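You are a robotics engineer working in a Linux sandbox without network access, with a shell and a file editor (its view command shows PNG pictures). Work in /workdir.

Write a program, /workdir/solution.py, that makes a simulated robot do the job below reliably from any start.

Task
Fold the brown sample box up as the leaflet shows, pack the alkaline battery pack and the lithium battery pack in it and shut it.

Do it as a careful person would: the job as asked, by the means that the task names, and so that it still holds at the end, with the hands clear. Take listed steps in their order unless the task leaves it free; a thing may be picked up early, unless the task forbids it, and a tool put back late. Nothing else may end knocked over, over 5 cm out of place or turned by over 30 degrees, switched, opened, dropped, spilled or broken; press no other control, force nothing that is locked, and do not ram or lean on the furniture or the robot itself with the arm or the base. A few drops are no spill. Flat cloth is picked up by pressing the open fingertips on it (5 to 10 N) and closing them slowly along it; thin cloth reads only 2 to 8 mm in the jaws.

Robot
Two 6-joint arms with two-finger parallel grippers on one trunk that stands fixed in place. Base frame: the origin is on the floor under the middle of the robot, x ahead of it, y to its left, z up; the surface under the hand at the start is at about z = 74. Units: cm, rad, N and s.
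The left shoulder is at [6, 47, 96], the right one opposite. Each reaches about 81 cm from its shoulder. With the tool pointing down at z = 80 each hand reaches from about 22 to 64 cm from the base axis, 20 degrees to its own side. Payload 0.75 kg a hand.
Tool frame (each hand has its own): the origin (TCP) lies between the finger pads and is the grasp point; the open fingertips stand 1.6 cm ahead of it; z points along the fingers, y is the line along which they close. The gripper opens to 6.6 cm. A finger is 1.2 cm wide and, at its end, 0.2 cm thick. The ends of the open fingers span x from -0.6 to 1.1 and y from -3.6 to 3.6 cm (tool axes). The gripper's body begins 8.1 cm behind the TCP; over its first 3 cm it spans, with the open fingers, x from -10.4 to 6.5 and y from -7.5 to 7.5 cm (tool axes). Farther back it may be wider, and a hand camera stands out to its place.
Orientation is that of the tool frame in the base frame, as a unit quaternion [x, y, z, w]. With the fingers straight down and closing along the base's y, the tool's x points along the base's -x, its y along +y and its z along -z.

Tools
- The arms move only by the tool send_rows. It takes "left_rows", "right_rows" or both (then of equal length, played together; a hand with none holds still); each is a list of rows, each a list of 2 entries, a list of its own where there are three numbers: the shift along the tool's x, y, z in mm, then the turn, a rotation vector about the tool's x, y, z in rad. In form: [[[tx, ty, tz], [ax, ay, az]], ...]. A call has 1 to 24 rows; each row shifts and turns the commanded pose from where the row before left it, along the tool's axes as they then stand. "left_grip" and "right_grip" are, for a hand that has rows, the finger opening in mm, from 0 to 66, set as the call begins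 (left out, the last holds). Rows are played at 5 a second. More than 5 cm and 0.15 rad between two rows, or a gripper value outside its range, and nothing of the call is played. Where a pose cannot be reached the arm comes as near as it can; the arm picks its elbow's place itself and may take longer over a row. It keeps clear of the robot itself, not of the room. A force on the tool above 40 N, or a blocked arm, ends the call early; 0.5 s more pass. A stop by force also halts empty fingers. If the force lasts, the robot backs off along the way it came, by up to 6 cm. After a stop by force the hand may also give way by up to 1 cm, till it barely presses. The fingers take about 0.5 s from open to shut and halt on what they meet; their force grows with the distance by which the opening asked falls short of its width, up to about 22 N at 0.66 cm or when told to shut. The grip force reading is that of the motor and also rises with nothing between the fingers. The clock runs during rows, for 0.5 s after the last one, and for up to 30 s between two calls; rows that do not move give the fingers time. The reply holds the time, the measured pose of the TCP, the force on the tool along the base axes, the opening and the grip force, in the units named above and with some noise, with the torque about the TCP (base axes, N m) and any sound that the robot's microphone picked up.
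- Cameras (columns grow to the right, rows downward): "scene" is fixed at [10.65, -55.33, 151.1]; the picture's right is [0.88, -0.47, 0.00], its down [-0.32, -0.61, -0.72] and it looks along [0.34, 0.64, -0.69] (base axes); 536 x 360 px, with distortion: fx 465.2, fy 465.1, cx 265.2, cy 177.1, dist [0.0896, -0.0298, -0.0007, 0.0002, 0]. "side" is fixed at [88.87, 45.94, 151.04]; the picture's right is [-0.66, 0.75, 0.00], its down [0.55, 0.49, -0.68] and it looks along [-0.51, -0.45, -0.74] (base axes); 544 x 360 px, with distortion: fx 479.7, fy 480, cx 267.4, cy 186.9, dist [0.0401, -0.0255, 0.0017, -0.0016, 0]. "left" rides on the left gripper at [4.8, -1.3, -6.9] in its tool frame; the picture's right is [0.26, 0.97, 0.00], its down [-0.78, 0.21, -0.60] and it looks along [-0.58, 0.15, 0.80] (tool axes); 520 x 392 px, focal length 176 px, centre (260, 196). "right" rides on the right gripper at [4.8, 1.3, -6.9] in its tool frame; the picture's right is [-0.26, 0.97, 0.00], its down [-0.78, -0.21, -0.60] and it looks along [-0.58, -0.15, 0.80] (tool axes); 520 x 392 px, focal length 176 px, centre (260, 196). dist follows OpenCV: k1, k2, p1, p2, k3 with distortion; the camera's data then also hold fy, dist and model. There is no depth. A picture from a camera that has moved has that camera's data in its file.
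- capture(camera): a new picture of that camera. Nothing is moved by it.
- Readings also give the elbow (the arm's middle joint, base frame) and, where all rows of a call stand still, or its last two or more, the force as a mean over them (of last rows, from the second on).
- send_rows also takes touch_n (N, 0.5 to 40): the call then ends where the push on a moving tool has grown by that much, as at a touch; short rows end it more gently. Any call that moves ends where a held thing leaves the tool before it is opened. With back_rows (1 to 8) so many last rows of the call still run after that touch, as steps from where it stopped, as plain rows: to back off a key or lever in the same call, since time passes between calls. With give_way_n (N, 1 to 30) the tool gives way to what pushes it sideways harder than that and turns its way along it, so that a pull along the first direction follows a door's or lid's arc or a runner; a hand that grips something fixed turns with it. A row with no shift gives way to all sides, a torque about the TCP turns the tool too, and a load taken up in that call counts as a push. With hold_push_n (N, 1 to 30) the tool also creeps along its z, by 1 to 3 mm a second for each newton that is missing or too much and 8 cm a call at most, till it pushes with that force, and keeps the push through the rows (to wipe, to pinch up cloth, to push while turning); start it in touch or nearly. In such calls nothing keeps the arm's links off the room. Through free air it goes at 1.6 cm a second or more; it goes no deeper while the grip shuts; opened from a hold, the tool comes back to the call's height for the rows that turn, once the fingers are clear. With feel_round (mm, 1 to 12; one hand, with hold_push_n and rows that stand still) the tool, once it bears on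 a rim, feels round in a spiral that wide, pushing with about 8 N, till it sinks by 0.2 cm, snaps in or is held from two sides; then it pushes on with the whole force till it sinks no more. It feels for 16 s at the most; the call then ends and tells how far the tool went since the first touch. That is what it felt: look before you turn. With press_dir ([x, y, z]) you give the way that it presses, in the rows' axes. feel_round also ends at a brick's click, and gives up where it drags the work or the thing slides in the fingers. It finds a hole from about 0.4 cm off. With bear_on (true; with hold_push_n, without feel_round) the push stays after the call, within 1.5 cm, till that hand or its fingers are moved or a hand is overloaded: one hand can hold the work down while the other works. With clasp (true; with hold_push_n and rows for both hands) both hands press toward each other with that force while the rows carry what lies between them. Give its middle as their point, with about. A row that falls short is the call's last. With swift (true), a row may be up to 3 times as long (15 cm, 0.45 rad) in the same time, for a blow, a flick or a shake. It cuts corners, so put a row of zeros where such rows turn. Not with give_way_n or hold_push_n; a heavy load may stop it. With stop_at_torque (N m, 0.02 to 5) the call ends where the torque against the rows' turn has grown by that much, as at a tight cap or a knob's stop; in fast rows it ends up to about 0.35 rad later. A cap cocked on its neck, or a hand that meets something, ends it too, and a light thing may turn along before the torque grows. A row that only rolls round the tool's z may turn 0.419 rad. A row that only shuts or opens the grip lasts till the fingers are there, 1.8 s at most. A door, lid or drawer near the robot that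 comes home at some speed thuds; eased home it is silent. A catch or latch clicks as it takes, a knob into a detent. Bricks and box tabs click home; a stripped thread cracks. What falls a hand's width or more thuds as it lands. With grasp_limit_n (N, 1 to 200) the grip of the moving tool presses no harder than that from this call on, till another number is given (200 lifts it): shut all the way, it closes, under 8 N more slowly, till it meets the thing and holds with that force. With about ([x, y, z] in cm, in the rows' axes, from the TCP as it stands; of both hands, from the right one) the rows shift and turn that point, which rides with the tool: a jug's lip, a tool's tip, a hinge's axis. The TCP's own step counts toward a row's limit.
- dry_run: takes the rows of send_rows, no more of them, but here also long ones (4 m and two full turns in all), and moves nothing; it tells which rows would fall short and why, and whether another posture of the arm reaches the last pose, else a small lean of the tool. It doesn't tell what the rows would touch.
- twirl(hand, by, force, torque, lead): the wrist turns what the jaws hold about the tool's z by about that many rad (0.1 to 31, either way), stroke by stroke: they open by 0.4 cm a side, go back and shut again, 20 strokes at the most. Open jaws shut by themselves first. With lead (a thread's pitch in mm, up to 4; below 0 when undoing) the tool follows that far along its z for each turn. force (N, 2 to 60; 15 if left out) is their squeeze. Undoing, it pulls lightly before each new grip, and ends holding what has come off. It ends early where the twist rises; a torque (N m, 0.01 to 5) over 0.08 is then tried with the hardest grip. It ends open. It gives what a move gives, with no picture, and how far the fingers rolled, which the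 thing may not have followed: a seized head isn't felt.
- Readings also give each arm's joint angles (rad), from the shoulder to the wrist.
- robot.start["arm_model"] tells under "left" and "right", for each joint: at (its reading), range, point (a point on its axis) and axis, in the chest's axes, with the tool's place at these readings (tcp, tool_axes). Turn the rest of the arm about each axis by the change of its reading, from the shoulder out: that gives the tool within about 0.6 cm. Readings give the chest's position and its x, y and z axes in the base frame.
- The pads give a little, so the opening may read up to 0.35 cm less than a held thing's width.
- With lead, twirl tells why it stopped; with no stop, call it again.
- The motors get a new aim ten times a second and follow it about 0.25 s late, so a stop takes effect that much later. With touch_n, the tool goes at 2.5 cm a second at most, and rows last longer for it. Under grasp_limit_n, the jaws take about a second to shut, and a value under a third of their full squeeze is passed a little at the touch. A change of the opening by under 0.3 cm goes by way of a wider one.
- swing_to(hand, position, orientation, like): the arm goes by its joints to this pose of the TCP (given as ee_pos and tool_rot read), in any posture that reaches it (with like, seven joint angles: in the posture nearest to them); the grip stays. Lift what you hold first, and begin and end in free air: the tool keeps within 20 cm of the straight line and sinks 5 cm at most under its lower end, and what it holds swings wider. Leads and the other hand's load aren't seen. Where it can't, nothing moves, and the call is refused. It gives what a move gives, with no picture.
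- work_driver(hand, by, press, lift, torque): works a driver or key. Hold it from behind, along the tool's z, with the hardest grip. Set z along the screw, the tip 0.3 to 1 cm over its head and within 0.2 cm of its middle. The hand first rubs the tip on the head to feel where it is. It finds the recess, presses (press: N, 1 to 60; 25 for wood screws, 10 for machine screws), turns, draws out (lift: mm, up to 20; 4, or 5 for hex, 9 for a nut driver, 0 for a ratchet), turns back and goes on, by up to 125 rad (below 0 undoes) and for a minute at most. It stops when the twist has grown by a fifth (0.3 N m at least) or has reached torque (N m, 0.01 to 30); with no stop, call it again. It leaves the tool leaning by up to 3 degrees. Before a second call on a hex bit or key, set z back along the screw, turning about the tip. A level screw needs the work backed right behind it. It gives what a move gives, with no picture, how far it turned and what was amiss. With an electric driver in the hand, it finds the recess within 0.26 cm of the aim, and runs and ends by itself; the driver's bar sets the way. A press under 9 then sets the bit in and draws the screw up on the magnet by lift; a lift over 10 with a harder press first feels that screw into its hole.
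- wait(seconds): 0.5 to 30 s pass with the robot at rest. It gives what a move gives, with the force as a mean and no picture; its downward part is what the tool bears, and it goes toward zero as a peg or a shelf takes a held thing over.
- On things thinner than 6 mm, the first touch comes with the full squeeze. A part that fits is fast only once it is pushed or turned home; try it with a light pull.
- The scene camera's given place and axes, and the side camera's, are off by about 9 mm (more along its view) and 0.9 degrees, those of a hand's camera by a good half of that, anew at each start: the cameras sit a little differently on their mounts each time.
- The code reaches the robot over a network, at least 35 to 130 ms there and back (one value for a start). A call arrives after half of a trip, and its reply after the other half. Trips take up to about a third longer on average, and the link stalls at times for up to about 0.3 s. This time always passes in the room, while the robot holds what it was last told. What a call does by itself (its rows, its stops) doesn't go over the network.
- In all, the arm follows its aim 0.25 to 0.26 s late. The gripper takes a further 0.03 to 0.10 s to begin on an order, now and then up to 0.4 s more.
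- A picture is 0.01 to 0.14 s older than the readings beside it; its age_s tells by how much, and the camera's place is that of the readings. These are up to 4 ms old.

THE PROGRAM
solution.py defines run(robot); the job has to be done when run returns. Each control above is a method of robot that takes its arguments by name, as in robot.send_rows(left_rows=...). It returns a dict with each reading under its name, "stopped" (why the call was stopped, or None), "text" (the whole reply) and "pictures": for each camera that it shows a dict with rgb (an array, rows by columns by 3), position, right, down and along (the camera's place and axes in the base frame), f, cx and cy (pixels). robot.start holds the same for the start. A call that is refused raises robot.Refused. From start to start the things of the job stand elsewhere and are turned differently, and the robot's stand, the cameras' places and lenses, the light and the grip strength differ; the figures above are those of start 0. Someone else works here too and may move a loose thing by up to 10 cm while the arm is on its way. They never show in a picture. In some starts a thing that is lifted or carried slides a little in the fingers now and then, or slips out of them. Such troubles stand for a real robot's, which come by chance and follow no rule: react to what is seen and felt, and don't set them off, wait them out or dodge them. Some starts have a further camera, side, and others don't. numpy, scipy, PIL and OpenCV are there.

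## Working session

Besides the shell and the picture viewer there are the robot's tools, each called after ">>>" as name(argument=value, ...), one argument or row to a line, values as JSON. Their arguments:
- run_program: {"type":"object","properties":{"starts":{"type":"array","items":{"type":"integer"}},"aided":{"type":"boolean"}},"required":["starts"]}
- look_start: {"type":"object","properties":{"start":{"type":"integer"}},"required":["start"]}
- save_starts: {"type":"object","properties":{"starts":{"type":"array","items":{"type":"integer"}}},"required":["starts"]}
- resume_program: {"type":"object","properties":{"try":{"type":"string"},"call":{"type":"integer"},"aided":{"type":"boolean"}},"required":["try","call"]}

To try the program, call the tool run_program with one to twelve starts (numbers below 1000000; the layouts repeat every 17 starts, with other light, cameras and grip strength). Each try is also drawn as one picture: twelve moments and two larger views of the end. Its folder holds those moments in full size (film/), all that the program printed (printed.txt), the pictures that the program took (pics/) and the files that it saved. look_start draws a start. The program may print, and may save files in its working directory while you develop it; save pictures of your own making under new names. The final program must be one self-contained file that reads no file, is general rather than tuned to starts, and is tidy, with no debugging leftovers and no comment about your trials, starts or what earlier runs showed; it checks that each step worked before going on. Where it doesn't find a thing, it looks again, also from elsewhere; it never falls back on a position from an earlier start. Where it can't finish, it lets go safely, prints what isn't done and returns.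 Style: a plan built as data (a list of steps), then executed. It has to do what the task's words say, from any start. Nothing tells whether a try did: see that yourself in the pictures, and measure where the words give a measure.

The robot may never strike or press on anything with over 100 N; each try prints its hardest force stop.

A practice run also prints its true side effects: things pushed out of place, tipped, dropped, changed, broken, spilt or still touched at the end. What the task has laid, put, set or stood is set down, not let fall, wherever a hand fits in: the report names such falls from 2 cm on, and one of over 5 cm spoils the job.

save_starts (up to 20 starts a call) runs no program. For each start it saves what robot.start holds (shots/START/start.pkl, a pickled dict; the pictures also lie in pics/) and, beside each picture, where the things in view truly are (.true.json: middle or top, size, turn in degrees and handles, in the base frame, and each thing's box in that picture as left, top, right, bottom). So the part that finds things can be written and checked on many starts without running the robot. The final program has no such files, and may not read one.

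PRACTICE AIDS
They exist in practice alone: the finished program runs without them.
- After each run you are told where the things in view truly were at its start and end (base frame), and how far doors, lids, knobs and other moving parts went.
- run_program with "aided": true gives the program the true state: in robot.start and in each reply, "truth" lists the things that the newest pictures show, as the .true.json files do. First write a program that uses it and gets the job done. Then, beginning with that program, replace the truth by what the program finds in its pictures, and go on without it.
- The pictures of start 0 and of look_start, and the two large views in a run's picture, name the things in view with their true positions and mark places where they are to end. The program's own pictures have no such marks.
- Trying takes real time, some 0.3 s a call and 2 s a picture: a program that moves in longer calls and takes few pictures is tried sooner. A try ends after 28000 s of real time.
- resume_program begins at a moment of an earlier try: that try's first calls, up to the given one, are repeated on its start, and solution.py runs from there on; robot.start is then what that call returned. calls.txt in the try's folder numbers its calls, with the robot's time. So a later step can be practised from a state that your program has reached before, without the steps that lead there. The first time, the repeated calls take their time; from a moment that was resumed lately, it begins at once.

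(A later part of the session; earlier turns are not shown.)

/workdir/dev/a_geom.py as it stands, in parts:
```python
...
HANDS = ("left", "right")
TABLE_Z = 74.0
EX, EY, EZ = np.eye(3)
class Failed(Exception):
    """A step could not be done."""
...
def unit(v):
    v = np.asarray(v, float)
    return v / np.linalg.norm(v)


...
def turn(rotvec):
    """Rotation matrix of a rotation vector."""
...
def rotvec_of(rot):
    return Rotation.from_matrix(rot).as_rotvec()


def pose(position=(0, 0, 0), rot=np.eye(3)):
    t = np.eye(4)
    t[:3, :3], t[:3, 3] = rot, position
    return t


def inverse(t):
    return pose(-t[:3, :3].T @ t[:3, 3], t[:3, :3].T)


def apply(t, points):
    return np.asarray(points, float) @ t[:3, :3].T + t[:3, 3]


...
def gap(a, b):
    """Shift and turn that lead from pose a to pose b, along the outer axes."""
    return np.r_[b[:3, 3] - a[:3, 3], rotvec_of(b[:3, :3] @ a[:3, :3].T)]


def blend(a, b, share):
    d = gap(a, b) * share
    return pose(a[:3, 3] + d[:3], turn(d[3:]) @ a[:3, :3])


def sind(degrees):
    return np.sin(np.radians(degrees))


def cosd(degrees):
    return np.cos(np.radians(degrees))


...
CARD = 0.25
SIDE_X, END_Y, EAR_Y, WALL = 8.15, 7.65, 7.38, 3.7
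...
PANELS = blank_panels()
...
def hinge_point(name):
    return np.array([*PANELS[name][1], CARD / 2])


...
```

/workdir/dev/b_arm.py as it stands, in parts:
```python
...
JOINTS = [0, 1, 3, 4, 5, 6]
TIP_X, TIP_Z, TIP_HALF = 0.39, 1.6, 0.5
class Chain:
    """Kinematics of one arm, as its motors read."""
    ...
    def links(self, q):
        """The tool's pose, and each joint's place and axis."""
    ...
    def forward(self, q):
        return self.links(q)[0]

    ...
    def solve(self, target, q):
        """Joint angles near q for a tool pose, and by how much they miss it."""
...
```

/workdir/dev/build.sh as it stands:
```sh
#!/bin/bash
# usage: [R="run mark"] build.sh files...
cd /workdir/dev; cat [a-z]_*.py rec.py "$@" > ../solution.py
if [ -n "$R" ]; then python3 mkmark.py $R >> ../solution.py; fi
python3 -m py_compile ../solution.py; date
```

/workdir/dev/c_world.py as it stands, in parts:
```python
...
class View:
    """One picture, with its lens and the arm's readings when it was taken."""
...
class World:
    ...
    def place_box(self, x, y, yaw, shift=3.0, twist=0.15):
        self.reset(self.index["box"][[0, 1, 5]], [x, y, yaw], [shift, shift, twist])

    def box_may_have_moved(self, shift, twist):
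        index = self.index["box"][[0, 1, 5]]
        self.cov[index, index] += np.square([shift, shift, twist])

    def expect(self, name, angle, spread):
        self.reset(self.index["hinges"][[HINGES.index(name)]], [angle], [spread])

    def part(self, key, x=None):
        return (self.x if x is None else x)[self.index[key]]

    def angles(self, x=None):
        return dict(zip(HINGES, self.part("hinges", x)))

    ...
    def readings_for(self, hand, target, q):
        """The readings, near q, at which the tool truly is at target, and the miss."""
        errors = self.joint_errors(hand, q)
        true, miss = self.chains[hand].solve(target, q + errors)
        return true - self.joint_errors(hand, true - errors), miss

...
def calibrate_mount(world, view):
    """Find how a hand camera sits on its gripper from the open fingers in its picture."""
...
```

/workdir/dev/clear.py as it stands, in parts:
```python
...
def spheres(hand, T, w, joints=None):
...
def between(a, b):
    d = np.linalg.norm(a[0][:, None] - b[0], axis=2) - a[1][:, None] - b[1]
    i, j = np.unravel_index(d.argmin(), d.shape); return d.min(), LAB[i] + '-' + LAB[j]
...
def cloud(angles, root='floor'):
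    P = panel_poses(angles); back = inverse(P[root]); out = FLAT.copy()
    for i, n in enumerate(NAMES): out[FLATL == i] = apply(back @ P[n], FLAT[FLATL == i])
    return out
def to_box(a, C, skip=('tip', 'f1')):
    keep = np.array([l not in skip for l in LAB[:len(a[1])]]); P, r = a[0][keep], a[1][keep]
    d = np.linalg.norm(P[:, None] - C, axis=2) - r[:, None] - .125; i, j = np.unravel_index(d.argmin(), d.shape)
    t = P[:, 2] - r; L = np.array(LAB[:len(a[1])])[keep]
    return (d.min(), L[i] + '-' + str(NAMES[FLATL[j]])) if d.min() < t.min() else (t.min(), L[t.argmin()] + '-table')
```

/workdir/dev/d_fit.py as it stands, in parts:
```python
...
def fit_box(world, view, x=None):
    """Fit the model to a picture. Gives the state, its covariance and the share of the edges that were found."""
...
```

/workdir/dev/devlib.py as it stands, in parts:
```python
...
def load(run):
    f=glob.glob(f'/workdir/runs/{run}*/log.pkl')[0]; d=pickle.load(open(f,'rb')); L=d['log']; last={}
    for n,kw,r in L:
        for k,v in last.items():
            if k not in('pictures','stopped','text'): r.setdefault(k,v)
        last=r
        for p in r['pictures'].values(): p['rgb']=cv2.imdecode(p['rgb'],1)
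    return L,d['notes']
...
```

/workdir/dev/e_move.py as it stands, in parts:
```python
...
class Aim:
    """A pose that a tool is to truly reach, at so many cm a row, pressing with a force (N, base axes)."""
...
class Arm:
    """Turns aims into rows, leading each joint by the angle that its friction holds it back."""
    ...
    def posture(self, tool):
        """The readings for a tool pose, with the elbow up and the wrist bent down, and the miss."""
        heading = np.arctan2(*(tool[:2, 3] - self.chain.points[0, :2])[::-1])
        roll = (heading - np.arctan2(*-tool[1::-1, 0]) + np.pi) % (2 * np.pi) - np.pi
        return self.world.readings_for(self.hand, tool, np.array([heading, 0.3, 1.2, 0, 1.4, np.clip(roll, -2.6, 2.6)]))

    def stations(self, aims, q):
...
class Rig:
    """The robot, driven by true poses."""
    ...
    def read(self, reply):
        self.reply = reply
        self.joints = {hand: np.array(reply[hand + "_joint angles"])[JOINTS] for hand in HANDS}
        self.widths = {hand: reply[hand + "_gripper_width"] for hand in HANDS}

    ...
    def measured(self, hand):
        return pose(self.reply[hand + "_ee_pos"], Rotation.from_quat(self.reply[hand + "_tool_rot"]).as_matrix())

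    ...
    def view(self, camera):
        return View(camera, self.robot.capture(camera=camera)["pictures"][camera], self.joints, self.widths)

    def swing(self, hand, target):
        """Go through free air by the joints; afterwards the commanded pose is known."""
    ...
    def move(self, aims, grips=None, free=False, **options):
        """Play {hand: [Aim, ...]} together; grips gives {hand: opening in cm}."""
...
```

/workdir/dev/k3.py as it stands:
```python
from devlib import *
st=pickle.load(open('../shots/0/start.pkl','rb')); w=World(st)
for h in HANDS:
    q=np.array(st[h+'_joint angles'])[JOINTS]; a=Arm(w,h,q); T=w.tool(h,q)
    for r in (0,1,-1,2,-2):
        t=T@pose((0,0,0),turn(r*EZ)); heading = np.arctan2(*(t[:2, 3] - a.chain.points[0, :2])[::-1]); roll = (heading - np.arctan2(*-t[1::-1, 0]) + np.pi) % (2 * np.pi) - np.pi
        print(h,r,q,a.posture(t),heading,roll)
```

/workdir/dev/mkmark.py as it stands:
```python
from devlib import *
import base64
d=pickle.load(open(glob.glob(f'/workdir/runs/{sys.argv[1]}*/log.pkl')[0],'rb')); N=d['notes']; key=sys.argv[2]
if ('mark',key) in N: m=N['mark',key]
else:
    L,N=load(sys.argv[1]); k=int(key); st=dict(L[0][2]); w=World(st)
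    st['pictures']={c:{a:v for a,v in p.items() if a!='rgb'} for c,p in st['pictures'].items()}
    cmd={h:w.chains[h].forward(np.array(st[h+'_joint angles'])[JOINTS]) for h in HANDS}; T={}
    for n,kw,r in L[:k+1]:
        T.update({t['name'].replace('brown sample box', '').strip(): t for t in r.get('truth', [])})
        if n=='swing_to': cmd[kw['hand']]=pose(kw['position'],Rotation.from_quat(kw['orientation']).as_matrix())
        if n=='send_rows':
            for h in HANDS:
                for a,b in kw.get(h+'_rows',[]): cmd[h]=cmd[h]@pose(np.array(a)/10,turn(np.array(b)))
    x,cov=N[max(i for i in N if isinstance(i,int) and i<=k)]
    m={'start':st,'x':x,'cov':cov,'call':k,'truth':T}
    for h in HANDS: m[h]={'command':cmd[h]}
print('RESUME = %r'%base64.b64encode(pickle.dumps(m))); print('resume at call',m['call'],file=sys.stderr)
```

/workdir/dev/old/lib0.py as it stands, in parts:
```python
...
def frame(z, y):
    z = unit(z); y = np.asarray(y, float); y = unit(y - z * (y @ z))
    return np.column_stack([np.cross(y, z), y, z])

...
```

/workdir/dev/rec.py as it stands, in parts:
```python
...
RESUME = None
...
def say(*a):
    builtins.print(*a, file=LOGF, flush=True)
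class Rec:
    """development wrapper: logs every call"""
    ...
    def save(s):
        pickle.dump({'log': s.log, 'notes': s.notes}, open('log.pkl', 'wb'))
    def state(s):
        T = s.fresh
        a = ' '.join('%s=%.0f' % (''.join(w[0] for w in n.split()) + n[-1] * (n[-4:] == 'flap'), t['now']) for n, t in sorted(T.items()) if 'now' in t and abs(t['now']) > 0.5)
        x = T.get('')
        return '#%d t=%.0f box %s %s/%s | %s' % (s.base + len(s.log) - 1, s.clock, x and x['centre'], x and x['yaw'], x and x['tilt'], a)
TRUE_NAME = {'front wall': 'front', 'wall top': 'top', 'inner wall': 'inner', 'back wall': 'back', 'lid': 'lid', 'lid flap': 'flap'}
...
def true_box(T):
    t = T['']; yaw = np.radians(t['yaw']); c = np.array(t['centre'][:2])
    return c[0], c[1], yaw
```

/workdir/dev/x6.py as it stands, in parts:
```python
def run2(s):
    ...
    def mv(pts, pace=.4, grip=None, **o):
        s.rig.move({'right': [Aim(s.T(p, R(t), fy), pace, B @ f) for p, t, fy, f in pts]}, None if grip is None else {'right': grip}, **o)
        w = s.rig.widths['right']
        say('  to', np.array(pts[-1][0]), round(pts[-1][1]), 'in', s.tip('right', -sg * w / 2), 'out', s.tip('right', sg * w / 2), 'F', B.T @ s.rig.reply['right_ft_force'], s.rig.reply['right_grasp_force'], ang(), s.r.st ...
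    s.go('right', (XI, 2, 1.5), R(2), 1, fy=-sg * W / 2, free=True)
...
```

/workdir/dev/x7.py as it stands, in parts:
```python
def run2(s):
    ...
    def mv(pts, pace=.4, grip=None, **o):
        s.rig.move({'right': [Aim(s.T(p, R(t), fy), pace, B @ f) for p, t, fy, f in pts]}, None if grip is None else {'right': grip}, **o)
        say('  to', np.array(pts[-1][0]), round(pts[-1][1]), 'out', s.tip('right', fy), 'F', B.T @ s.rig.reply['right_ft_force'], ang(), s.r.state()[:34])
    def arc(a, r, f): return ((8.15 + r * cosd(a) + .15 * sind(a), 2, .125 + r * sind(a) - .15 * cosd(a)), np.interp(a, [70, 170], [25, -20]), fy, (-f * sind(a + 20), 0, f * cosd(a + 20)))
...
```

```bash
cd /workdir/dev; python3 - <<'EOF'
s=open('e_move.py').read()
s=s.replace('''        return self.world.readings_for(self.hand, tool, np.array([heading, 0.3, 1.2, 0, 1.4, np.clip(roll, -2.6, 2.6)]))
''','''        sign = self.chain.axes[0, 2]
        guess = np.array([sign * heading, 0.3, 1.2, 0, 1.4, sign * np.clip(roll, -2.6, 2.6)])
        return self.world.readings_for(self.hand, tool, guess)
''')
open('e_move.py','w').write(s)
EOF
python3 k3.py | cut -c1-130
cat > g_hands.py <<'EOF'
# ---------------------------------------------------------------- working at the box

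PAD_X, PAD_HALF = 0.15, 0.75
NONE = np.zeros(3)


def tilt(lean):
    return turn(np.radians(np.cross(EZ, lean)))


class Stance:
    """How a hand stands: the side that its camera is on, the degrees by which it leans back from the camera
    and over to a side, its opening, and the side of the finger whose tip is meant."""

    def __init__(self, camera, back=0.0, over=NONE, width=0.0, finger=NONE):
        x = unit(camera)
        self.rot = tilt(over) @ tilt(-back * x) @ np.column_stack([x, np.cross(x, EZ), -EZ])
        self.width = width
        self.tip = np.array([PAD_X, np.sign(self.rot[:, 1] @ finger) * width / 2, TIP_Z])

    def tool_at(self, point):
        return pose(point + PAD_HALF * abs(self.rot[2, 0]) * EZ - self.rot @ self.tip, self.rot)

    def point_of(self, tool):
        return apply(tool, self.tip) - PAD_HALF * abs(tool[2, 0]) * EZ


class Lever:
    """A flat stretch of card that turns about one hinge, cut across at a place along that hinge."""

    def __init__(self, hinge, length, station=0.0):
        axis = PANELS[hinge][2]
        self.hinge, self.length, self.out = hinge, length, np.cross(EZ, axis)
        self.pivot = hinge_point(hinge) + station * np.abs(axis)

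    def ray(self, angle):
        return cosd(angle) * self.out + sind(angle) * EZ

    def edge(self, angle):
        return self.pivot + self.length * self.ray(angle)


class Hands:
    """The two hands' moves in the box frame. The bow hand works at the front wall, the stern hand at the lid."""

    def __init__(self, rig):
        self.rig, self.world = rig, rig.world
        self.bow, self.stern = HANDS if np.cos(self.world.part("box")[5]) < 0 else HANDS[::-1]
        self.near = EX if self.bow == "left" else -EX
        self.inward = {self.bow: EY, self.stern: -EY}
        self.holding = {}

    def aim(self, stance, point, pace=3.0, press=NONE, by_joints=False):
        box = self.world.box()
        return Aim(box @ stance.tool_at(np.array(point, float)), pace, box[:3, :3] @ press, by_joints)

    def where(self, hand, stance):
        return stance.point_of(inverse(self.world.box()) @ self.rig.tool(hand))

    def follow(self, hand, *aims, width=None, free=False):
        self.rig.move({hand: aims}, None if width is None else {hand: width}, free=free)

    def rise(self, hand, height):
        """Aims that take the push off a hand where it is and lift its fingertips to a height."""
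        tool = self.rig.tool(hand)
        lift = max(TABLE_Z + height - apply(tool, [PAD_X, 0, TIP_Z])[2], 0)
        self.holding.pop(hand, None)
        return [Aim(tool, 1.0), Aim(pose(min(lift, 2) * EZ) @ tool, 1.5), Aim(pose(lift * EZ) @ tool)]

    def come(self, hand, stance, point, height=9.0):
        """Bring a hand over the walls to a point in free air."""
        point = np.array(point, float)
        above = np.array([*point[:2], max(point[2], height)])
        self.follow(hand, *self.rise(hand, height), self.aim(stance, above, 4.0, by_joints=True), free=False)
        self.follow(hand, self.aim(stance, point), width=stance.width, free=True)

    def stand_aside(self, hand, y, height=10.0):
        self.come(hand, Stance(self.inward[hand], 25, width=self.rig.widths[hand]), (0, y, height), height)

    def hold(self, hand, x, y, width=6.0, back=25.0, force=18.0, surface=CARD):
        """Pin the card to the table with the open fingertips."""
        if self.holding.get(hand) == (x, y):
            return
        stance = Stance(self.inward[hand], back, width=width)
        self.come(hand, stance, (x, y, 5))
        self.look(hand)
        self.follow(hand, self.aim(stance, (x, y, surface + 0.8), 2.0), self.aim(stance, (x, y, surface), 0.5),
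                    self.aim(stance, (x, y, surface), 0.5, -force * EZ))
        self.holding[hand] = (x, y)

    def stroke(self, hand, stance, lever, start, top, push, torque, dwell):
        """Set a finger's pad against a panel's edge and carry the edge up its arc by friction."""
        reach = np.interp(start, (0, 90), (0.8, 1.3))
        depth = min(lever.edge(start)[2], 1.0)
        touch = lever.edge(start) - depth * EZ
        low = -1.5 * EZ if touch[2] < 0.1 else NONE
        self.follow(hand, self.aim(stance, touch + reach * lever.out + EZ, 2.0),
                    self.aim(stance, touch + reach * lever.out, 0.5, low),
                    self.aim(stance, touch, 0.4, low - push * lever.out))
        drift = np.clip((self.where(hand, stance) - touch) @ lever.out, -0.7, 0.3) * lever.out

        def station(angle, bearing):
            ray, across = lever.ray(angle), lever.ray(angle + 90)
            press = np.interp(angle - start, (0, 10), (0, torque * np.interp(angle, (40, 90), (1, 0.6)))) / lever.length
            press = press * across - push * np.interp(angle, (30, 60), (1, 0)) * ray
            tip = lever.edge(angle) - depth * lever.ray(max(angle, 80)) + drift
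            pace = lever.length * np.interp(angle, (20, 60), (0.08, 0.16))
            return self.aim(stance, tip, pace if bearing else 2 * pace, press * bearing)

        count = int((top - start) / 9) + 2
        self.follow(hand, *[station(a, 1) for a in np.linspace(start, top, count)[1:]])
        self.rig.wait(dwell) if dwell else None
        return [station(a, 0) for a in np.linspace(top, 0.4 * top, count // 3 + 2)]
EOF
cat > h_steps.py <<'EOF'
# ---------------------------------------------------------------- the steps

class Job(Hands):

    def angle(self, hinge):
        return self.world.angles()[hinge]

    def fold(self, hand, stance, lever, top, enough, push=10.0, torque=26.0, dwell=4.0):
        """Lift a flat panel, overfold it so that its crease takes a set, and let it spring back."""
        for _ in range(5):
            start = self.angle(lever.hinge)
            if start >= enough:
                return
            self.come(hand, stance, lever.edge(start) + lever.out + 4.5 * EZ)
            self.look(hand)
            if start < 10:
                back = self.stroke(hand, stance, lever, 0, 40, push, torque, 0)
                self.follow(hand, *back)
                start = 14
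            back = self.stroke(hand, stance, lever, start, top, 0.6 * push, torque, dwell)
            self.follow(hand, *back, self.aim(stance, lever.edge(0.4 * top) + lever.out + 5 * EZ))
            self.look(hand, lever.hinge, 0.62 * (top - 10))
        raise Failed(f"the {lever.hinge} does not stay up")

    def raise_side(self, s):
        s = s * self.near[0]
        self.hold(self.stern, 0, 2.5)
        lever = Lever(("side", s), 3.75, -2.5)
        self.fold(self.bow, Stance(EY, 20, 10 * lever.out, 4.5, lever.out), lever, 135, 72)

    def turn_ear(self, s, e):
        s = s * self.near[0]
        ear = ("ear", s, e)
        hand, holder = (self.bow, self.stern) if e < 0 else (self.stern, self.bow)
        if holder not in self.holding:
            self.stand_aside(hand, 9 * e)
            self.hold(holder, 0, -2.5 * e, width=5.0)
        top = 145

        def station(angle, height=1.3, press=0.0):
            stance = Stance(-e * EY, 25, np.interp(angle, (0, 90, 140), (20, 0, -15)) * s * EX)
            ray = lambda a: cosd(a) * e * EY - sind(a) * s * EX
            pivot = np.array([s * (SIDE_X + 1.5 * cosd(self.angle(("side", s)))), e * EAR_Y, height])
            return stance, pivot + 3.2 * ray(angle - 12), 0.8, press * ray(angle + 90)

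        for _ in range(4):
            start = self.angle(ear)
            if start >= 75:
                return
            stance, point = station(start - 25, 6)[:2]
            self.come(hand, stance, point)
            self.look(hand)
            self.follow(hand, self.aim(*station(start - 25)[:2], 1.5),
                        *[self.aim(*station(a, press=2)) for a in np.arange(top, start, -15)[::-1]])
            self.rig.wait(4)
            self.follow(hand, *[self.aim(*station(a)) for a in (top - 20, 100, 75)], self.aim(*station(70, 7)[:2], 2.0))
            self.look(hand, ear, 85)
        raise Failed(f"the {ear} does not stay in")

    def raise_front(self):
        self.stand_aside(self.bow, -14)
        self.hold(self.stern, 0, 4.0, width=4.0, back=30)
        lever = Lever("front", 7.77)
        self.fold(self.bow, Stance(self.near, 0, 12 * lever.out, 4.5, lever.out), lever, 90, 40, push=7, torque=28)
EOF
cat > mock.py <<'EOF'
from clear import *
import json
def truth(s):
    T={}
    for f in glob.glob(f'/workdir/shots/{s}/pics/*.true.json'):
        T.update({t['name']:t for t in json.load(open(f))['things']})
    return T
class Mock:
    class Refused(Exception): pass
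    def __init__(s, n):
        s.start = pickle.load(open(f'/workdir/shots/{n}/start.pkl','rb')); s.ch = {h: Chain(s.start,h) for h in HANDS}
        s.q = {h: np.array(s.start[h+'_joint angles'])[JOINTS] for h in HANDS}; s.cmd = {h: s.ch[h].forward(s.q[h]) for h in HANDS}
        s.w = {h: 6.6 for h in HANDS}; s.t = 0; s.job = None; s.worst = {}; s.calls = 0; s.frames=[]
    def reply(s):
        s.calls += 1
        r = {'stopped': None, 'clock': s.t, 'text': ''}
        for h in HANDS:
            T = s.ch[h].forward(s.q[h]); r.update({h+'_joint angles': np.insert(s.q[h],2,0), h+'_gripper_width': s.w[h], h+'_ee_pos': T[:3,3], h+'_tool_rot': Rotation.from_matrix(T[:3,:3]).as_quat(), h+'_ft_force': [0,0,0], h+'_grasp_force': 0})
        return r
    def note(s, k, v, info):
        if k not in s.worst or v < s.worst[k][0]: s.worst[k] = (round(float(v),1), str(info), s.calls)
    def check(s):
        if s.job is None: return
        w = s.job.world; B = inverse(w.box()); S = {}
        for h in HANDS:
            T, P, _ = s.ch[h].links(s.q[h]); S[h] = spheres(h, B@T, s.w[h], apply(B,P))
            s.note(h[0]+'reach', 60.6-np.linalg.norm(P[4]-P[1]), ''); s.note(h[0]+'lim', np.degrees(np.minimum(s.q[h]-s.ch[h].low, s.ch[h].high-s.q[h]).min()), np.degrees(s.q[h]).round())
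            s.note(h[0]+'wrist', np.degrees(abs(s.q[h][4])), '')
        s.note('hands', *between(S['left'], S['right'])); C = cloud(w.angles())
        for h in HANDS: s.note(h[0]+'box', *to_box(S[h], C, ('tip','f1','f2')))
    def send_rows(s, left_rows=None, right_rows=None, left_grip=None, right_grip=None, **o):
        for h, g in (('left', left_grip), ('right', right_grip)):
            if g is not None: assert 0 <= g <= 66, g; s.w[h] = g/10
        n = len(left_rows or right_rows); assert n <= 24
        for i in range(n):
            for h, rows in (('left', left_rows), ('right', right_rows)):
                if rows:
                    a, b = map(np.array, rows[i]); assert np.linalg.norm(a) <= 50 and np.linalg.norm(b) <= .15
                    s.cmd[h] = s.cmd[h]@pose(a/10, turn(b)); s.q[h], m = s.ch[h].solve(s.cmd[h], s.q[h])
            s.t += .2
            if i % 2 or i == n-1: s.check()
        s.t += .6; return s.reply()
    def swing_to(s, hand, position, orientation, like):
        s.cmd[hand] = pose(position, Rotation.from_quat(orientation).as_matrix()); s.q[hand] = s.ch[hand].solve(s.cmd[hand], np.array(like)[JOINTS])[0]; s.t += 2; return s.reply()
    def wait(s, seconds): s.t += seconds; return s.reply()
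Arm.lead = lambda self, q, way, press: 0*q
class MJob(Job):
    def look(self, hand, hinge=None, guess=None):
        self.rig.robot.t += .3
        if hinge: self.world.expect(hinge, guess, 1)
def report(m, name):
    print(name, 't=%.0f'%m.t, ' '.join('%s:%s%s'%(k,v[0],'('+v[1]+'#%d)'%v[2] if v[1] and v[0]<lim else '') for k,v in m.worst.items() for lim in [{'reach':3,'lim':12,'wrist':15,'box':1.5,'ands':2.5}[k[1:]]] if v[0]<lim or k=='hands')); m.worst = {}
EOF
cat > m1.py <<'EOF'
from mock import *
for n,(x,y,yaw) in ((6,(38,5,180)),(6,(30,5,180)),(5,(36,-5,0))):
    m=Mock(n); rig=Rig(m); rig.world.place_box(x,y,np.radians(yaw)); j=MJob(rig)
    for h,Y in ((j.bow,-14),(j.stern,14)): rig.swing(h,j.aim(Stance(j.inward[h],25),(0,Y,14)).tool)
    m.job=j
    for f,a in [(j.raise_side,(1,)),(j.raise_side,(-1,))]+[(j.turn_ear,(s,e)) for e in (1,-1) for s in (1,-1)]+[(j.raise_front,())]:
        f(*a); report(m,f.__name__+str(a))
EOF
time python3 m1.py
```

```text
left 0 [ 0.27  0.17  1.65 -0.    1.34  0.27] (array([ 0.27,  0.17,  1.65, -0.  ,  1.34,  0.27]), np.float64(0.0012725932434380874)
left 1 [ 0.27  0.17  1.65 -0.    1.34  0.27] (array([ 0.27,  0.17,  1.65, -0.  ,  1.34, -0.73]), np.float64(0.0012680227610280524)
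left -1 [ 0.27  0.17  1.65 -0.    1.34  0.27] (array([ 0.27,  0.17,  1.65, -0.  ,  1.34,  1.27]), np.float64(0.001279331552655664)
left 2 [ 0.27  0.17  1.65 -0.    1.34  0.27] (array([ 0.27,  0.17,  1.65, -0.  ,  1.34, -1.73]), np.float64(0.0012698066919992165)
left -2 [ 0.27  0.17  1.65 -0.    1.34  0.27] (array([ 0.27,  0.17,  1.65, -0.  ,  1.34,  2.27]), np.float64(0.0012820324228388165
right 0 [0.93 0.44 1.05 0.   1.67 0.93] (array([0.93, 0.44, 1.05, 0.  , 1.66, 0.93]), np.float64(0.002335933349117641)) 0.93418598
right 1 [0.93 0.44 1.05 0.   1.67 0.93] (array([0.93, 0.44, 1.05, 0.  , 1.66, 1.93]), np.float64(0.0023078571564076017)) 0.9341859
right -1 [0.93 0.44 1.05 0.   1.67 0.93] (array([ 0.93,  0.44,  1.05, -0.  ,  1.67, -0.07]), np.float64(0.002348407567935282)) 0.9
right 2 [0.93 0.44 1.05 0.   1.67 0.93] (array([ 0.93,  0.44,  1.05, -0.  ,  1.66,  2.93]), np.float64(6.415202206264528e-05)) 0.9
right -2 [0.93 0.44 1.05 0.   1.67 0.93] (array([ 0.93,  0.44,  1.05, -0.  ,  1.66, -1.07]), np.float64(0.002333376942514111)) 0.9
raise_side(1,) t=33 lwrist:12.1 hands:2.9
raise_side(-1,) t=57 llim:11.9([ 35.  58.  56.  25.  64. 116.]#16) hands:0.3(f1-cam#14)Traceback (most recent call last):
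  File "/workdir/dev/m1.py", line 7, in <module>
    f(*a); report(m,f.__name__+str(a))
    ~^^^^
  File "sol", line 880, in turn_ear
  File "sol", line 790, in come
  File "sol", line 777, in follow
  File "sol", line 688, in move
  File "sol", line 610, in stations
devlib.Failed: the right hand cannot reach [27.1 -5.7 84.6]

real	0m2.183s
user	0m2.052s
sys	0m0.316s
```

```bash
cd /workdir/dev; python3 - <<'EOF'
s=open('g_hands.py').read()
s=s.replace('''        lift = max(TABLE_Z + height - apply(tool, [PAD_X, 0, TIP_Z])[2], 0)
        self.holding.pop(hand, None)
        return [Aim(tool, 1.0), Aim(pose(min(lift, 2) * EZ) @ tool, 1.5), Aim(pose(lift * EZ) @ tool)]
''','''        now = apply(tool, [PAD_X, 0, TIP_Z])[2] - TABLE_Z
        self.holding.pop(hand, None)
        if now > height - 0.5:
            return []
        clear = pose(max(4.5 - now, 0) * EZ) @ tool
        return [Aim(tool, 1.0), Aim(clear, 2.0), Aim(clear @ pose((height - max(now, 4.5)) / tool[2, 2] * EZ))]
''')
s=s.replace('''        above = np.array([*point[:2], max(point[2], height)])
''','''        above = point + stance.rot[:, 2] * max(height - point[2], 0) / stance.rot[2, 2]
''')
open('g_hands.py','w').write(s)
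s=open('h_steps.py').read()
s=s.replace('''        s = s * self.near[0]
        self.hold(self.stern, 0, 2.5)
        lever = Lever(("side", s), 3.75, -2.5)
        self.fold(self.bow, Stance(EY, 20, 10''','''        self.hold(self.stern, 0, 2.5)
        lever = Lever(("side", s * self.near[0]), 3.75, -2.5)
        self.fold(self.bow, Stance(EY, 12 if s > 0 else 25, 10''')
s=s.replace('''Stance(-e * EY, 25, np.interp(angle, (0, 90, 140), (20, 0, -15)) * s * EX)''','''Stance(self.near, 0, np.interp(angle, (0, 90, 140), (15, 0, -15)) * s * EX + 20 * e * EY)''')
open('h_steps.py','w').write(s)
s=open('m1.py').read()
s=s.replace('((6,(38,5,180)),(6,(30,5,180)),(5,(36,-5,0)))','((6,(39,0,180)),(6,(31,0,180)),(5,(35,0,0)))').replace("f(*a); report","try: f(*a)\n        except Failed as e: print(e)\n        report")
open('m1.py','w').write(s)
EOF
python3 m1.py
```

```text
raise_side(1,) t=32 hands:1.9(cam-cam#13)
raise_side(-1,) t=55 lreach:1.7 llim:3.4([ 37.  67.  40.  28.  68. 120.]#16) hands:1.9(f1-cam#14)
turn_ear(1, 1) t=81 lreach:2.7 rwrist:8.0 hands:3.3
turn_ear(-1, 1) t=98 rreach:2.7 rlim:8.8([31. 61. 49. 26. 74. 23.]#35) hands:2.5
turn_ear(1, -1) t=126 lwrist:8.0 hands:3.3
turn_ear(-1, -1) t=142 lreach:2.7 llim:8.8([31. 61. 49. 26. 74. 23.]#50) hands:2.5
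raise_front() t=176 hands:4.4 rbox:0.9(f3-('ear', 1, 1)#66)
the left hand cannot reach [20.   3.  80.7]
raise_side(1,) t=11 llim:3.4([ 76.  20. 106. -10.  40. 172.]#5) hands:7.6
raise_side(-1,) t=34 hands:3.0
turn_ear(1, 1) t=61 rwrist:7.0 hands:3.9
turn_ear(-1, 1) t=77 hands:2.5
turn_ear(1, -1) t=105 lwrist:6.9 hands:3.9
turn_ear(-1, -1) t=121 hands:2.5
raise_front() t=156 hands:4.4 rbox:0.9(f3-('ear', -1, 1)#58)
raise_side(1,) t=32 rlim:8.1([ 70.  35. 102. -10.  29. 167.]#7) hands:2.0(cam-cam#13)
raise_side(-1,) t=55 hands:2.1(cam-f2#14)
turn_ear(1, 1) t=81 lwrist:7.2 hands:3.3
turn_ear(-1, 1) t=97 hands:2.5
turn_ear(1, -1) t=125 rwrist:7.2 hands:3.3
turn_ear(-1, -1) t=142 hands:2.5
raise_front() t=176 hands:4.4 lbox:0.9(f3-('ear', -1, 1)#66)
```

```bash
cd /workdir/dev; python3 - <<'EOF'
s=open('h_steps.py').read()
s=s.replace('''Stance(EY, 12 if s > 0 else 25, 10''','''Stance(-EY, -25, 8''')
s=s.replace('''Stance(self.near, 0, np.interp(angle, (0, 90, 140), (15, 0, -15)) * s * EX + 20 * e * EY)
            ray = lambda a: cosd(a) * e * EY - sind(a) * s * EX
''','''Stance(self.near, 0, 18 * ray(max(angle, 30) - 90))
''')
s=s.replace('''        top = 145

''','''        top = 145

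        def ray(angle):
            return cosd(angle) * e * EY - sind(angle) * s * EX

''')
open('h_steps.py','w').write(s)
EOF
python3 m1.py; python3 - <<'EOF'
import json,glob
for s in range(17):
    T={}
    for f in glob.glob(f'/workdir/shots/{s}/pics/*.true.json'):
        T.update({t['name']:t for t in json.load(open(f))['things']})
    l=T.get('box leaflet'); print(s,T['brown sample box']['centre'][:2],T['brown sample box']['yaw'], l and (l['centre'][:2],l['size'],l['yaw']), [(n[:8],t['centre'][:2]) for n,t in T.items() if 'box' not in n])
EOF
```

```text
raise_side(1,) t=38 lwrist:14.4 hands:4.0
raise_side(-1,) t=62 lreach:2.1 llim:4.9([ 38.  65.  43.  27.  65. -61.]#17) hands:1.7(f1-cam#15)
turn_ear(1, 1) t=93 hands:1.6(cam-rail#33)
the right hand cannot reach [ 50.8 -10.7  84.7]
turn_ear(-1, 1) t=93 
turn_ear(1, -1) t=123 hands:1.6(rail-cam#44)
the left hand cannot reach [50.8 10.7 84.7]
turn_ear(-1, -1) t=123 
raise_front() t=157 hands:4.4 rbox:0.9(f3-('ear', 1, 1)#60)
raise_side(1,) t=39 lwrist:8.4 hands:4.0
raise_side(-1,) t=62 hands:2.1(br2-cam#23)
turn_ear(1, 1) t=93 hands:1.6(cam-rail#33)
turn_ear(-1, 1) t=110 hands:0.5(cam-rail#39)
turn_ear(1, -1) t=140 hands:1.6(rail-cam#50)
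turn_ear(-1, -1) t=157 hands:0.5(rail-cam#56)
raise_front() t=191 hands:4.4 rbox:0.9(f3-('ear', -1, 1)#72)
raise_side(1,) t=39 rwrist:11.0 hands:4.0
raise_side(-1,) t=63 hands:2.1(cam-br2#23)
turn_ear(1, 1) t=94 hands:1.6(rail-cam#33)
turn_ear(-1, 1) t=111 hands:0.5(rail-cam#39)
turn_ear(1, -1) t=140 hands:1.6(cam-rail#50)
turn_ear(-1, -1) t=158 hands:0.5(cam-rail#56)
raise_front() t=192 hands:4.4 lbox:0.9(f3-('ear', -1, 1)#72)
0 [48.7, -0.5] -163.0 None [('alkaline', [38.2, 23.4]), ('lithium ', [55.3, 24.2]), ('yellow t', [66.5, 47.0])]
1 [39.4, -12.5] 158.0 ([69.4, -13.0], [42.0, 19.3, 26.5], -85.0) [('alkaline', [33.2, 9.8]), ('lithium ', [45.1, 14.9])]
2 [42.9, -11.7] 178.0 None [('alkaline', [36.4, 9.3]), ('lithium ', [54.0, 10.8])]
3 [41.1, -12.2] 157.0 None [('alkaline', [34.0, 19.9]), ('lithium ', [51.3, 19.6])]
4 [44.8, -20.5] 179.0 None [('alkaline', [38.7, 22.7]), ('lithium ', [35.2, 10.5])]
5 [33.8, -14.9] 1.0 None [('alkaline', [31.4, 23.9]), ('lithium ', [45.2, 20.2])]
6 [43.4, -2.2] -176.0 None [('alkaline', [34.4, 30.0]), ('lithium ', [49.7, 22.7]), ('yellow t', [61.5, 42.0])]
7 [43.5, -12.3] 151.0 None [('alkaline', [50.0, 11.5]), ('lithium ', [53.3, 21.8])]
8 [40.2, -19.1] -177.0 ([69.9, -24.6], [42.0, 19.3, 26.5], -88.0) [('alkaline', [34.1, 10.8]), ('lithium ', [58.9, 8.6])]
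9 [43.9, -8.9] 159.0 None [('alkaline', [45.5, 14.5]), ('lithium ', [58.8, 21.2])]
10 [47.3, -8.8] 168.0 None [('alkaline', [44.7, 17.7]), ('lithium ', [58.3, 11.1])]
11 [41.4, -7.9] 146.0 None [('alkaline', [35.6, 21.5]), ('lithium ', [47.3, 12.8])]
12 [42.1, -7.4] 150.0 None [('alkaline', [33.9, 17.1]), ('lithium ', [49.0, 21.0])]
13 [46.1, -11.6] -177.0 None [('alkaline', [32.9, 20.4]), ('lithium ', [49.7, 18.4])]
14 [43.9, -6.1] -163.0 None [('alkaline', [42.9, 31.2]), ('lithium ', [38.2, 16.3]), ('yellow t', [66.5, 41.9])]
15 [38.3, -17.6] 148.0 None [('alkaline', [33.0, 15.2]), ('lithium ', [49.3, 1.0])]
16 [29.9, -16.1] -156.0 ([59.5, -20.6], [42.0, 19.3, 26.5], -91.0) [('alkaline', [30.7, 16.3]), ('lithium ', [50.9, 7.9])]
```

```bash
cd /workdir/dev; python3 - <<'EOF'
s=open('h_steps.py').read()
s=s.replace('''18 * ray(max(angle, 30) - 90))''','''np.interp(angle, (0, 90, 140), (8, 0, -15)) * s * EX + 20 * e * EY)''')
s=s.replace('''    def fold(self''','''    def centre_blank(self):
        spots = {self.bow: np.array([0, -10, CARD]), self.stern: np.array([0, 19, CARD])}
        for _ in range(3):
            goal = self.bench()
            miss = gap(self.world.box(), goal)
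            if np.linalg.norm(miss[:2]) < 1.8 and abs(miss[5]) < 0.06:
                return
            for hand, spot in spots.items():
                self.follow(hand, *self.rise(hand, 9), self.touch(hand, apply(self.world.box(), spot + 7 * EZ), 4.0, by_joints=True),
                            width=0)
                self.look(hand)
            start = self.world.box()
            down = -10 * EZ
            self.rig.move({hand: [self.touch(hand, apply(start, spot + EZ), 2.0), self.touch(hand, apply(start, spot), 0.5),
                                  self.touch(hand, apply(start, spot), 0.5, down)] for hand, spot in spots.items()})
            count = int(np.linalg.norm(miss[:2]) + 25 * abs(miss[5])) // 2 + 2
            stages = [blend(start, goal, share) for share in np.arange(1, count + 1) / count]
            self.rig.move({hand: [self.touch(hand, apply(stage, spot), 5.0, down + 4 * unit(apply(goal, spot) - apply(start, spot)))
                                  for stage in stages] for hand, spot in spots.items()})
            self.rig.move({hand: self.rise(hand, 9) for hand in HANDS})
            self.world.place_box(*goal[:2, 3], rotvec_of(goal[:3, :3])[2], 1.0, 0.05)
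            self.look(self.bow)
            self.look(self.stern)
        raise Failed("the blank does not come to the place where both hands reach it")

    def bench(self):
        return pose((36, 0, TABLE_Z), turn(np.pi * EZ * (self.bow == "left")))

    def fold(self''')
open('h_steps.py','w').write(s)
s=open('g_hands.py').read()
s=s.replace('''    def where(self''','''    def touch(self, hand, point, pace=3.0, press=NONE, by_joints=False):
        """An aim for the shut fingertips at a point in the base frame, leaning as far as the reach needs."""
        inward = (self.world.chains[hand].points[0] - point) * [1, 1, 0]
        lean = np.clip(2.8 * (np.linalg.norm(inward) - 53), 0, 42)
        return Aim(Stance(inward, -lean).tool_at(point), pace, press, by_joints)

    def where(self''')
open('g_hands.py','w').write(s)
EOF
cat > xlib.py <<'EOF'
class Dev(Job):
    """aided job: hinge angles from the truth"""
    def __init__(s, robot):
        s.r = robot
        if RESUME:
            st = pickle.loads(base64.b64decode(RESUME)); robot.start = dict(st['start'], **{k: v for k, v in robot.start.items() if k != 'pictures'})
            rig = Rig(robot); rig.world.x, rig.world.cov = st['x'], st['cov']; robot.base = st['call']; robot.truth = dict(st['truth'], **robot.truth)
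            for h in HANDS: rig.arms[h].__dict__.update(st[h])
            Job.__init__(s, rig); s.holding = st.get('holding', {}); s.done = st.get('done', 0)
            return
        rig = Rig(robot); w = s.world = rig.world; s.done = 0
        w.place_box(*true_box(robot.truth), 0.1, 0.006)
        Job.__init__(s, rig)
        vs = {c: View(c, p, rig.joints, rig.widths) for c, p in robot.start['pictures'].items()}
        for h in HANDS: say('mount', calibrate_mount(w, vs[h]))
        for c in vs: s.fit(vs[c])
        for h in HANDS: rig.swing(h, rig.tool(h))
    def mark(s, name):
        st = dict(s.r.start); st['pictures'] = {c: {k: v for k, v in p.items() if k != 'rgb'} for c, p in st['pictures'].items()}
        d = {'start': st, 'x': s.world.x.copy(), 'cov': s.world.cov.copy(), 'call': s.r.base + len(s.r.log) - 1, 'truth': dict(s.r.truth), 'holding': dict(s.holding), 'done': s.done}
        for h in HANDS: d[h] = {k: np.copy(v) for k, v in s.rig.arms[h].__dict__.items() if isinstance(v, np.ndarray)}
        s.r.notes['mark', name] = d; say('MARK', name, d['call'])
    def sync(s):
        for n, t in s.r.fresh.items():
            if n in TRUE_NAME and 'now' in t: s.world.expect(TRUE_NAME[n], t['now'], .5)
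    def fit(s, v):
        w = s.world; prior = (w.x.copy(), w.cov.copy()); s.sync()
        if '' in s.r.fresh:
            t = true_box(s.r.fresh); b = w.part('box')
            if np.hypot(t[0] - b[0], t[1] - b[1]) > 1.5 or abs(np.sin(t[2] - b[5])) > .08: say('  REPLACED', b); w.place_box(*t, .5, .02)
        w.box_may_have_moved(.4, .02)
        x, cov, sh = fit_box(w, v)
        if sh > .5: w.x, w.cov = x, cov
        s.r.notes[len(s.r.log) - 1] = (w.x.copy(), w.cov.copy(), prior)
        say('   look', v.camera, round(sh, 2), w.part('box')[:3], np.degrees(w.part('box')[5]).round(1), s.r.state())
    def look(s, hand, hinge=None, guess=None):
        s.fit(s.rig.view(hand))
    def snap(s, *cams):
        for c in cams:
            if c in s.r.start['pictures']: s.rig.view(c); s.r.notes[len(s.r.log) - 1] = (s.world.x.copy(), s.world.cov.copy())
    def follow(s, hand, *aims, **kw):
        Job.follow(s, hand, *aims, **kw)
        B = s.world.box(); tip = lambda t: apply(inverse(B) @ t, [PAD_X, 0, TIP_Z]); a = aims[-1]
        say(' ', hand[0], tip(a.tool).round(1), 'err', (tip(s.rig.tool(hand)) - tip(a.tool)).round(1), 'F', (B[:3, :3].T @ s.rig.reply[hand + '_ft_force']).round(), s.r.state())
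    def steps(s, plan):
        for i, (f, a) in enumerate(plan):
            if i < s.done: continue
            say('STEP', i, f.__name__, a); f(s, *a); s.done = i + 1; s.mark(str(i + 1))
def run(robot):
    robot = Rec(robot)
    try: run2(Dev(robot))
    except Exception: say(traceback.format_exc()); print(traceback.format_exc()[-120:])
    finally: robot.save()
EOF
cat > x8.py <<'EOF'
PLAN = [(Job.centre_blank, ()), (Job.raise_side, (1,)), (Job.raise_side, (-1,))] + [(Job.turn_ear, (s, e)) for e in (1, -1) for s in (1, -1)] + [(Job.raise_front, ())]
def run2(s):
    s.steps(PLAN); s.snap('scene', 'side')
EOF
cat > m1.py <<'EOF'
from mock import *
exec(open('x8.py').read())
for n in map(int,sys.argv[1].split(',')):
    m=Mock(n); rig=Rig(m); t=truth(n)['brown sample box']; rig.world.place_box(*t['centre'][:2],np.radians(t['yaw'])); j=MJob(rig)
    m.job=j
    for f,a in PLAN[:int(sys.argv[2]) if len(sys.argv)>2 else 99]:
        try: f(j,*a)
        except Failed as e: print(e)
        report(m,f'{n} '+f.__name__+str(a))
EOF
python3 m1.py 6; python3 m1.py 0,1,2,3,4,5,7,8,9,10,11,12,13,14,15,16 1
```

```text
6 centre_blank() t=12 hands:4.4
6 raise_side(1,) t=43 lwrist:11.8 hands:3.4
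6 raise_side(-1,) t=66 llim:11.5([ 39.  58.  56.  29.  58. -63.]#19) hands:2.1(br2-cam#25)
6 turn_ear(1, 1) t=97 rwrist:11.6 hands:3.3
6 turn_ear(-1, 1) t=113 hands:2.5
6 turn_ear(1, -1) t=142 lwrist:11.6 hands:3.3
6 turn_ear(-1, -1) t=158 hands:2.5
6 raise_front() t=193 hands:4.4 rbox:0.9(f3-('ear', 1, 1)#70)
0 centre_blank() t=13 hands:10.6
1 centre_blank() t=13 hands:10.3
2 centre_blank() t=13 hands:9.1
3 centre_blank() t=14 hands:8.6
4 centre_blank() t=14 llim:9.6([56. 60. 59. -0. 19. -0.]#2) hands:4.0
5 centre_blank() t=13 hands:7.5
7 centre_blank() t=14 hands:9.8
8 centre_blank() t=13 hands:11.8
9 centre_blank() t=17 hands:11.6
10 centre_blank() t=17 hands:11.8
11 centre_blank() t=14 hands:5.6
12 centre_blank() t=14 hands:7.2
13 centre_blank() t=13 hands:5.4
14 centre_blank() t=13 hands:6.4
15 centre_blank() t=14 hands:5.3
16 centre_blank() t=15 hands:11.0
```

```bash
cd /workdir/dev; ./build.sh xlib.py x8.py
```

```text
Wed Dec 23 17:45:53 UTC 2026
```

>>> run_program(
  starts=[6,0],
  aided=true,
)

```text
start 6: the program ran to its end; ended at 97 s after 75 calls; force stops 0; side effects: sample box is still touched; picture: runs/015_start6/film.png
truly, at the start (base frame, cm): brown sample box middle [43.4, -2.2, 74.1], turned -176.0 degrees; alkaline battery pack middle [34.4, 30.0, 74.9], turned 106.0 degrees; brown sample box inside top [43.4, -2.4, 74.3], turned -176.0 degrees; lithium battery pack middle [49.7, 22.7, 74.9], turned 64.0 degrees; brown sample box right side middle [33.4, -2.9, 74.1], turned to 0.0 degrees (shut 90.0, open 0.0); brown sample box right front ear middle [32.7, 6.6, 74.1], turned to 0.0 degrees (shut 90.0, open 0.0); brown sample box right back ear middle [34.1, -12.3, 74.1], turned to 0.0 degrees (shut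 90.0, open 0.0); brown sample box front wall middle [42.7, 7.3, 74.1], turned to -0.0 degrees (shut 90.0, open 0.0); brown sample box back wall middle [44.1, -11.7, 74.1], turned to -0.0 degrees (shut 90.0, open 0.0); brown sample box wall top middle [42.6, 9.5, 74.1], turned to 0.0 degrees (shut 90.0, open 0.0); brown sample box inner wall middle [42.4, 11.6, 74.1], turned to 0.0 degrees (shut 90.0, open 0.0); brown sample box left side middle [53.4, -1.5, 74.1], turned to 0.0 degrees (shut 90.0, open 0.0); brown sample box right lid wing middle [35.7, -21.6, 74.1], turned to 0.0 degrees (shut 90.0, open 0.0); yellow t-shirt middle [61.5, 42.0, 75.1], its own corners (two of the hem, then the upper outer ends) [[73.5, 44.4, 75.3], [73.3, 37.8, 74.9], [64.7, 35.0, 74.9], [64.8, 49.2, 75.1]], the middle of its top edge [74.0, 42.2, 74.8], 27% lying open; brown sample box lid middle [44.8, -20.7, 74.1], turned to -0.0 degrees (shut 90.0, open 0.0); brown sample box left front ear middle [52.7, 8.1, 74.1], turned to 0.0 degrees (shut 90.0, open 0.0)
truly, at the end (base frame, cm): brown sample box middle [35.9, 0.2, 74.1], turned -179.0 degrees; alkaline battery pack middle [34.4, 30.0, 74.9], turned 106.0 degrees; brown sample box inside top [35.9, 0.0, 74.3], turned -179.0 degrees; lithium battery pack middle [49.7, 22.7, 74.9], turned 64.0 degrees; brown sample box right side middle [25.9, -0.1, 74.1], turned to 0.1 degrees (shut 90.0, open 0.0); brown sample box back wall middle [36.1, -9.4, 74.1], turned to 0.1 degrees (shut 90.0, open 0.0); brown sample box right front ear middle [25.7, 9.5, 74.2], turned to 0.1 degrees (shut 90.0, open 0.0); brown sample box left side middle [45.9, 0.4, 74.2], turned to 0.1 degrees (shut 90.0, open 0.0); brown sample box left back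 ear middle [46.1, -9.0, 74.2], turned to 0.1 degrees (shut 90.0, open 0.0); brown sample box right back ear middle [26.1, -9.5, 74.2], turned to 0.1 degrees (shut 90.0, open 0.0); brown sample box front wall middle [35.6, 9.7, 74.2], turned to 0.0 degrees (shut 90.0, open 0.0); brown sample box wall top middle [35.6, 11.9, 74.2], turned to 1.0 degrees (shut 90.0, open 0.0); brown sample box lid middle [36.3, -18.4, 74.2], turned to -0.1 degrees (shut 90.0, open 0.0); brown sample box left front ear middle [45.6, 10.0, 74.2], turned to 0.0 degrees (shut 90.0, open 0.0); brown sample box inner wall middle [35.5, 14.0, 74.2], turned to -0.0 degrees (shut 90.0, open 0.0); brown sample box left lid wing middle [45.4, -18.4, 74.2], turned to 0.2 degrees (shut 90.0, open 0.0)
truly, parts that move: brown sample box right side turns from 90 (shut) to 0 (open) degrees: 0 at the start, 0 to 0.1 on the way, 0.1 at the end; brown sample box right front ear turns from 90 (shut) to 0 (open) degrees: 0 at the start, 0 to 0.1 on the way, 0.1 at the end; brown sample box right back ear turns from 90 (shut) to 0 (open) degrees: 0 at the start, 0 to 0.1 on the way, 0.1 at the end; brown sample box front wall turns from 90 (shut) to 0 (open) degrees: -0 at the start, -0.2 to -0 on the way, 0 at the end; brown sample box back wall turns from 90 (shut) to 0 (open) degrees: -0 at the start, -0.1 to 0.1 on the way, 0.1 at the end; brown sample box wall top turns from 90 (shut) to 0 (open) degrees: 0 at the start, 0 to 1.1 on the way, 1 at the end; brown sample box inner wall turns from 90 (shut) to 0 (open) degrees: 0 at the start, 0 to 0 on the way, -0 at the end; brown sample box left side turns from 90 (shut) to 0 (open) degrees: 0 at the start, 0 to 0.1 on the way, 0.1 at the end
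  raise Failed(f"the {lever.hinge} does not stay up")
<run_path>.Failed: the ('side', np.float64(1.0)) does not stay up

start 0: the program ran to its end; ended at 179 s after 90 calls; force stops 0; side effects: sample box is still touched; picture: runs/015_start0/film.png
truly, at the start (base frame, cm): brown sample box middle [48.7, -0.5, 74.1], turned -163.0 degrees; alkaline battery pack middle [38.2, 23.4, 74.9], turned -89.0 degrees; brown sample box inside top [48.7, -0.7, 74.3], turned -163.0 degrees; lithium battery pack middle [55.3, 24.2, 74.9], turned -143.0 degrees; brown sample box right side middle [39.1, -3.4, 74.1], turned to 0.0 degrees (shut 90.0, open 0.0); brown sample box right back ear middle [41.9, -12.5, 74.1], turned to 0.0 degrees (shut 90.0, open 0.0); brown sample box right front ear middle [36.3, 5.8, 74.1], turned to 0.0 degrees (shut 90.0, open 0.0); brown sample box inner wall middle [44.7, 12.7, 74.1], turned to 0.0 degrees (shut 90.0, open 0.0); yellow t-shirt middle [66.5, 47.0, 75.1], its own corners (two of the hem, then the upper outer ends) [[78.5, 49.4, 75.3], [78.3, 42.8, 74.9], [69.7, 40.0, 74.9], [69.8, 54.2, 75.1]], the middle of its top edge [79.0, 47.2, 74.8], 27% lying open; brown sample box right lid wing middle [45.4, -21.1, 74.1], turned to 0.0 degrees (shut 90.0, open 0.0); brown sample box back wall middle [51.4, -9.6, 74.1], turned to -0.0 degrees (shut 90.0, open 0.0); brown sample box wall top middle [45.3, 10.7, 74.1], turned to 0.0 degrees (shut 90.0, open 0.0); brown sample box left front ear middle [55.5, 11.6, 74.1], turned to 0.0 degrees (shut 90.0, open 0.0); brown sample box front wall middle [45.9, 8.6, 74.1], turned to -0.0 degrees (shut 90.0, open 0.0); brown sample box lid middle [54.1, -18.3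, 74.1], turned to -0.0 degrees (shut 90.0, open 0.0); brown sample box left side middle [58.3, 2.4, 74.1], turned to 0.0 degrees (shut 90.0, open 0.0)
truly, at the end (base frame, cm): brown sample box middle [34.2, -0.1, 74.1], turned -166.0 degrees; alkaline battery pack middle [38.2, 23.4, 74.9], turned -89.0 degrees; brown sample box inside top [34.2, -0.3, 74.3], turned -166.0 degrees; lithium battery pack middle [55.3, 24.2, 74.9], turned -143.0 degrees; brown sample box back wall middle [36.5, -9.3, 74.2], turned to 0.4 degrees (shut 90.0, open 0.0); brown sample box right side middle [25.9, -2.2, 76.0], turned to 78.3 degrees (shut 90.0, open 0.0); brown sample box left side middle [43.9, 2.4, 74.2], turned to 0.3 degrees (shut 90.0, open 0.0); brown sample box right back ear middle [28.2, -11.4, 75.9], turned to -1.0 degrees (shut 90.0, open 0.0); brown sample box left front ear middle [41.5, 11.6, 74.2], turned to 0.3 degrees (shut 90.0, open 0.0); brown sample box left back ear middle [46.2, -6.8, 74.2], turned to 0.4 degrees (shut 90.0, open 0.0); brown sample box front wall middle [31.8, 9.1, 74.2], turned to 0.7 degrees (shut 90.0, open 0.0); brown sample box wall top middle [31.3, 11.2, 74.2], turned to 0.9 degrees (shut 90.0, open 0.0); brown sample box right front ear middle [23.5, 7.1, 75.9], turned to -1.0 degrees (shut 90.0, open 0.0); brown sample box lid middle [38.7, -18.1, 74.2], turned to -0.4 degrees (shut 90.0, open 0.0); brown sample box inner wall middle [30.8, 13.3, 74.3], turned to 0.0 degrees (shut 90.0, open 0.0); brown sample box left lid wing middle [47.6, -16.1, 74.2], turned to 0.3 degrees (shut 90.0, open 0.0)
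truly, parts that move: brown sample box right side turns from 90 (shut) to 0 (open) degrees: 0 at the start, -2 to 137 on the way, 78.3 at the end; brown sample box right back ear turns from 90 (shut) to 0 (open) degrees: 0 at the start, -5.7 to 1 on the way, -1 at the end; brown sample box right front ear turns from 90 (shut) to 0 (open) degrees: 0 at the start, -5.7 to 0.6 on the way, -1 at the end; brown sample box inner wall turns from 90 (shut) to 0 (open) degrees: 0 at the start, 0 to 0 on the way, 0 at the end; brown sample box right lid wing turns from 90 (shut) to 0 (open) degrees: 0 at the start, 0 to 0.3 on the way, 0.3 at the end; brown sample box back wall turns from 90 (shut) to 0 (open) degrees: -0 at the start, -0.1 to 0.5 on the way, 0.4 at the end; brown sample box wall top turns from 90 (shut) to 0 (open) degrees: 0 at the start, 0 to 1.4 on the way, 0.9 at the end; brown sample box left front ear turns from 90 (shut) to 0 (open) degrees: 0 at the start, 0 to 0.3 on the way, 0.3 at the end
 raise Failed(f"the {lever.hinge} does not stay up")
<run_path>.Failed: the ('side', np.float64(-1.0)) does not stay up
```

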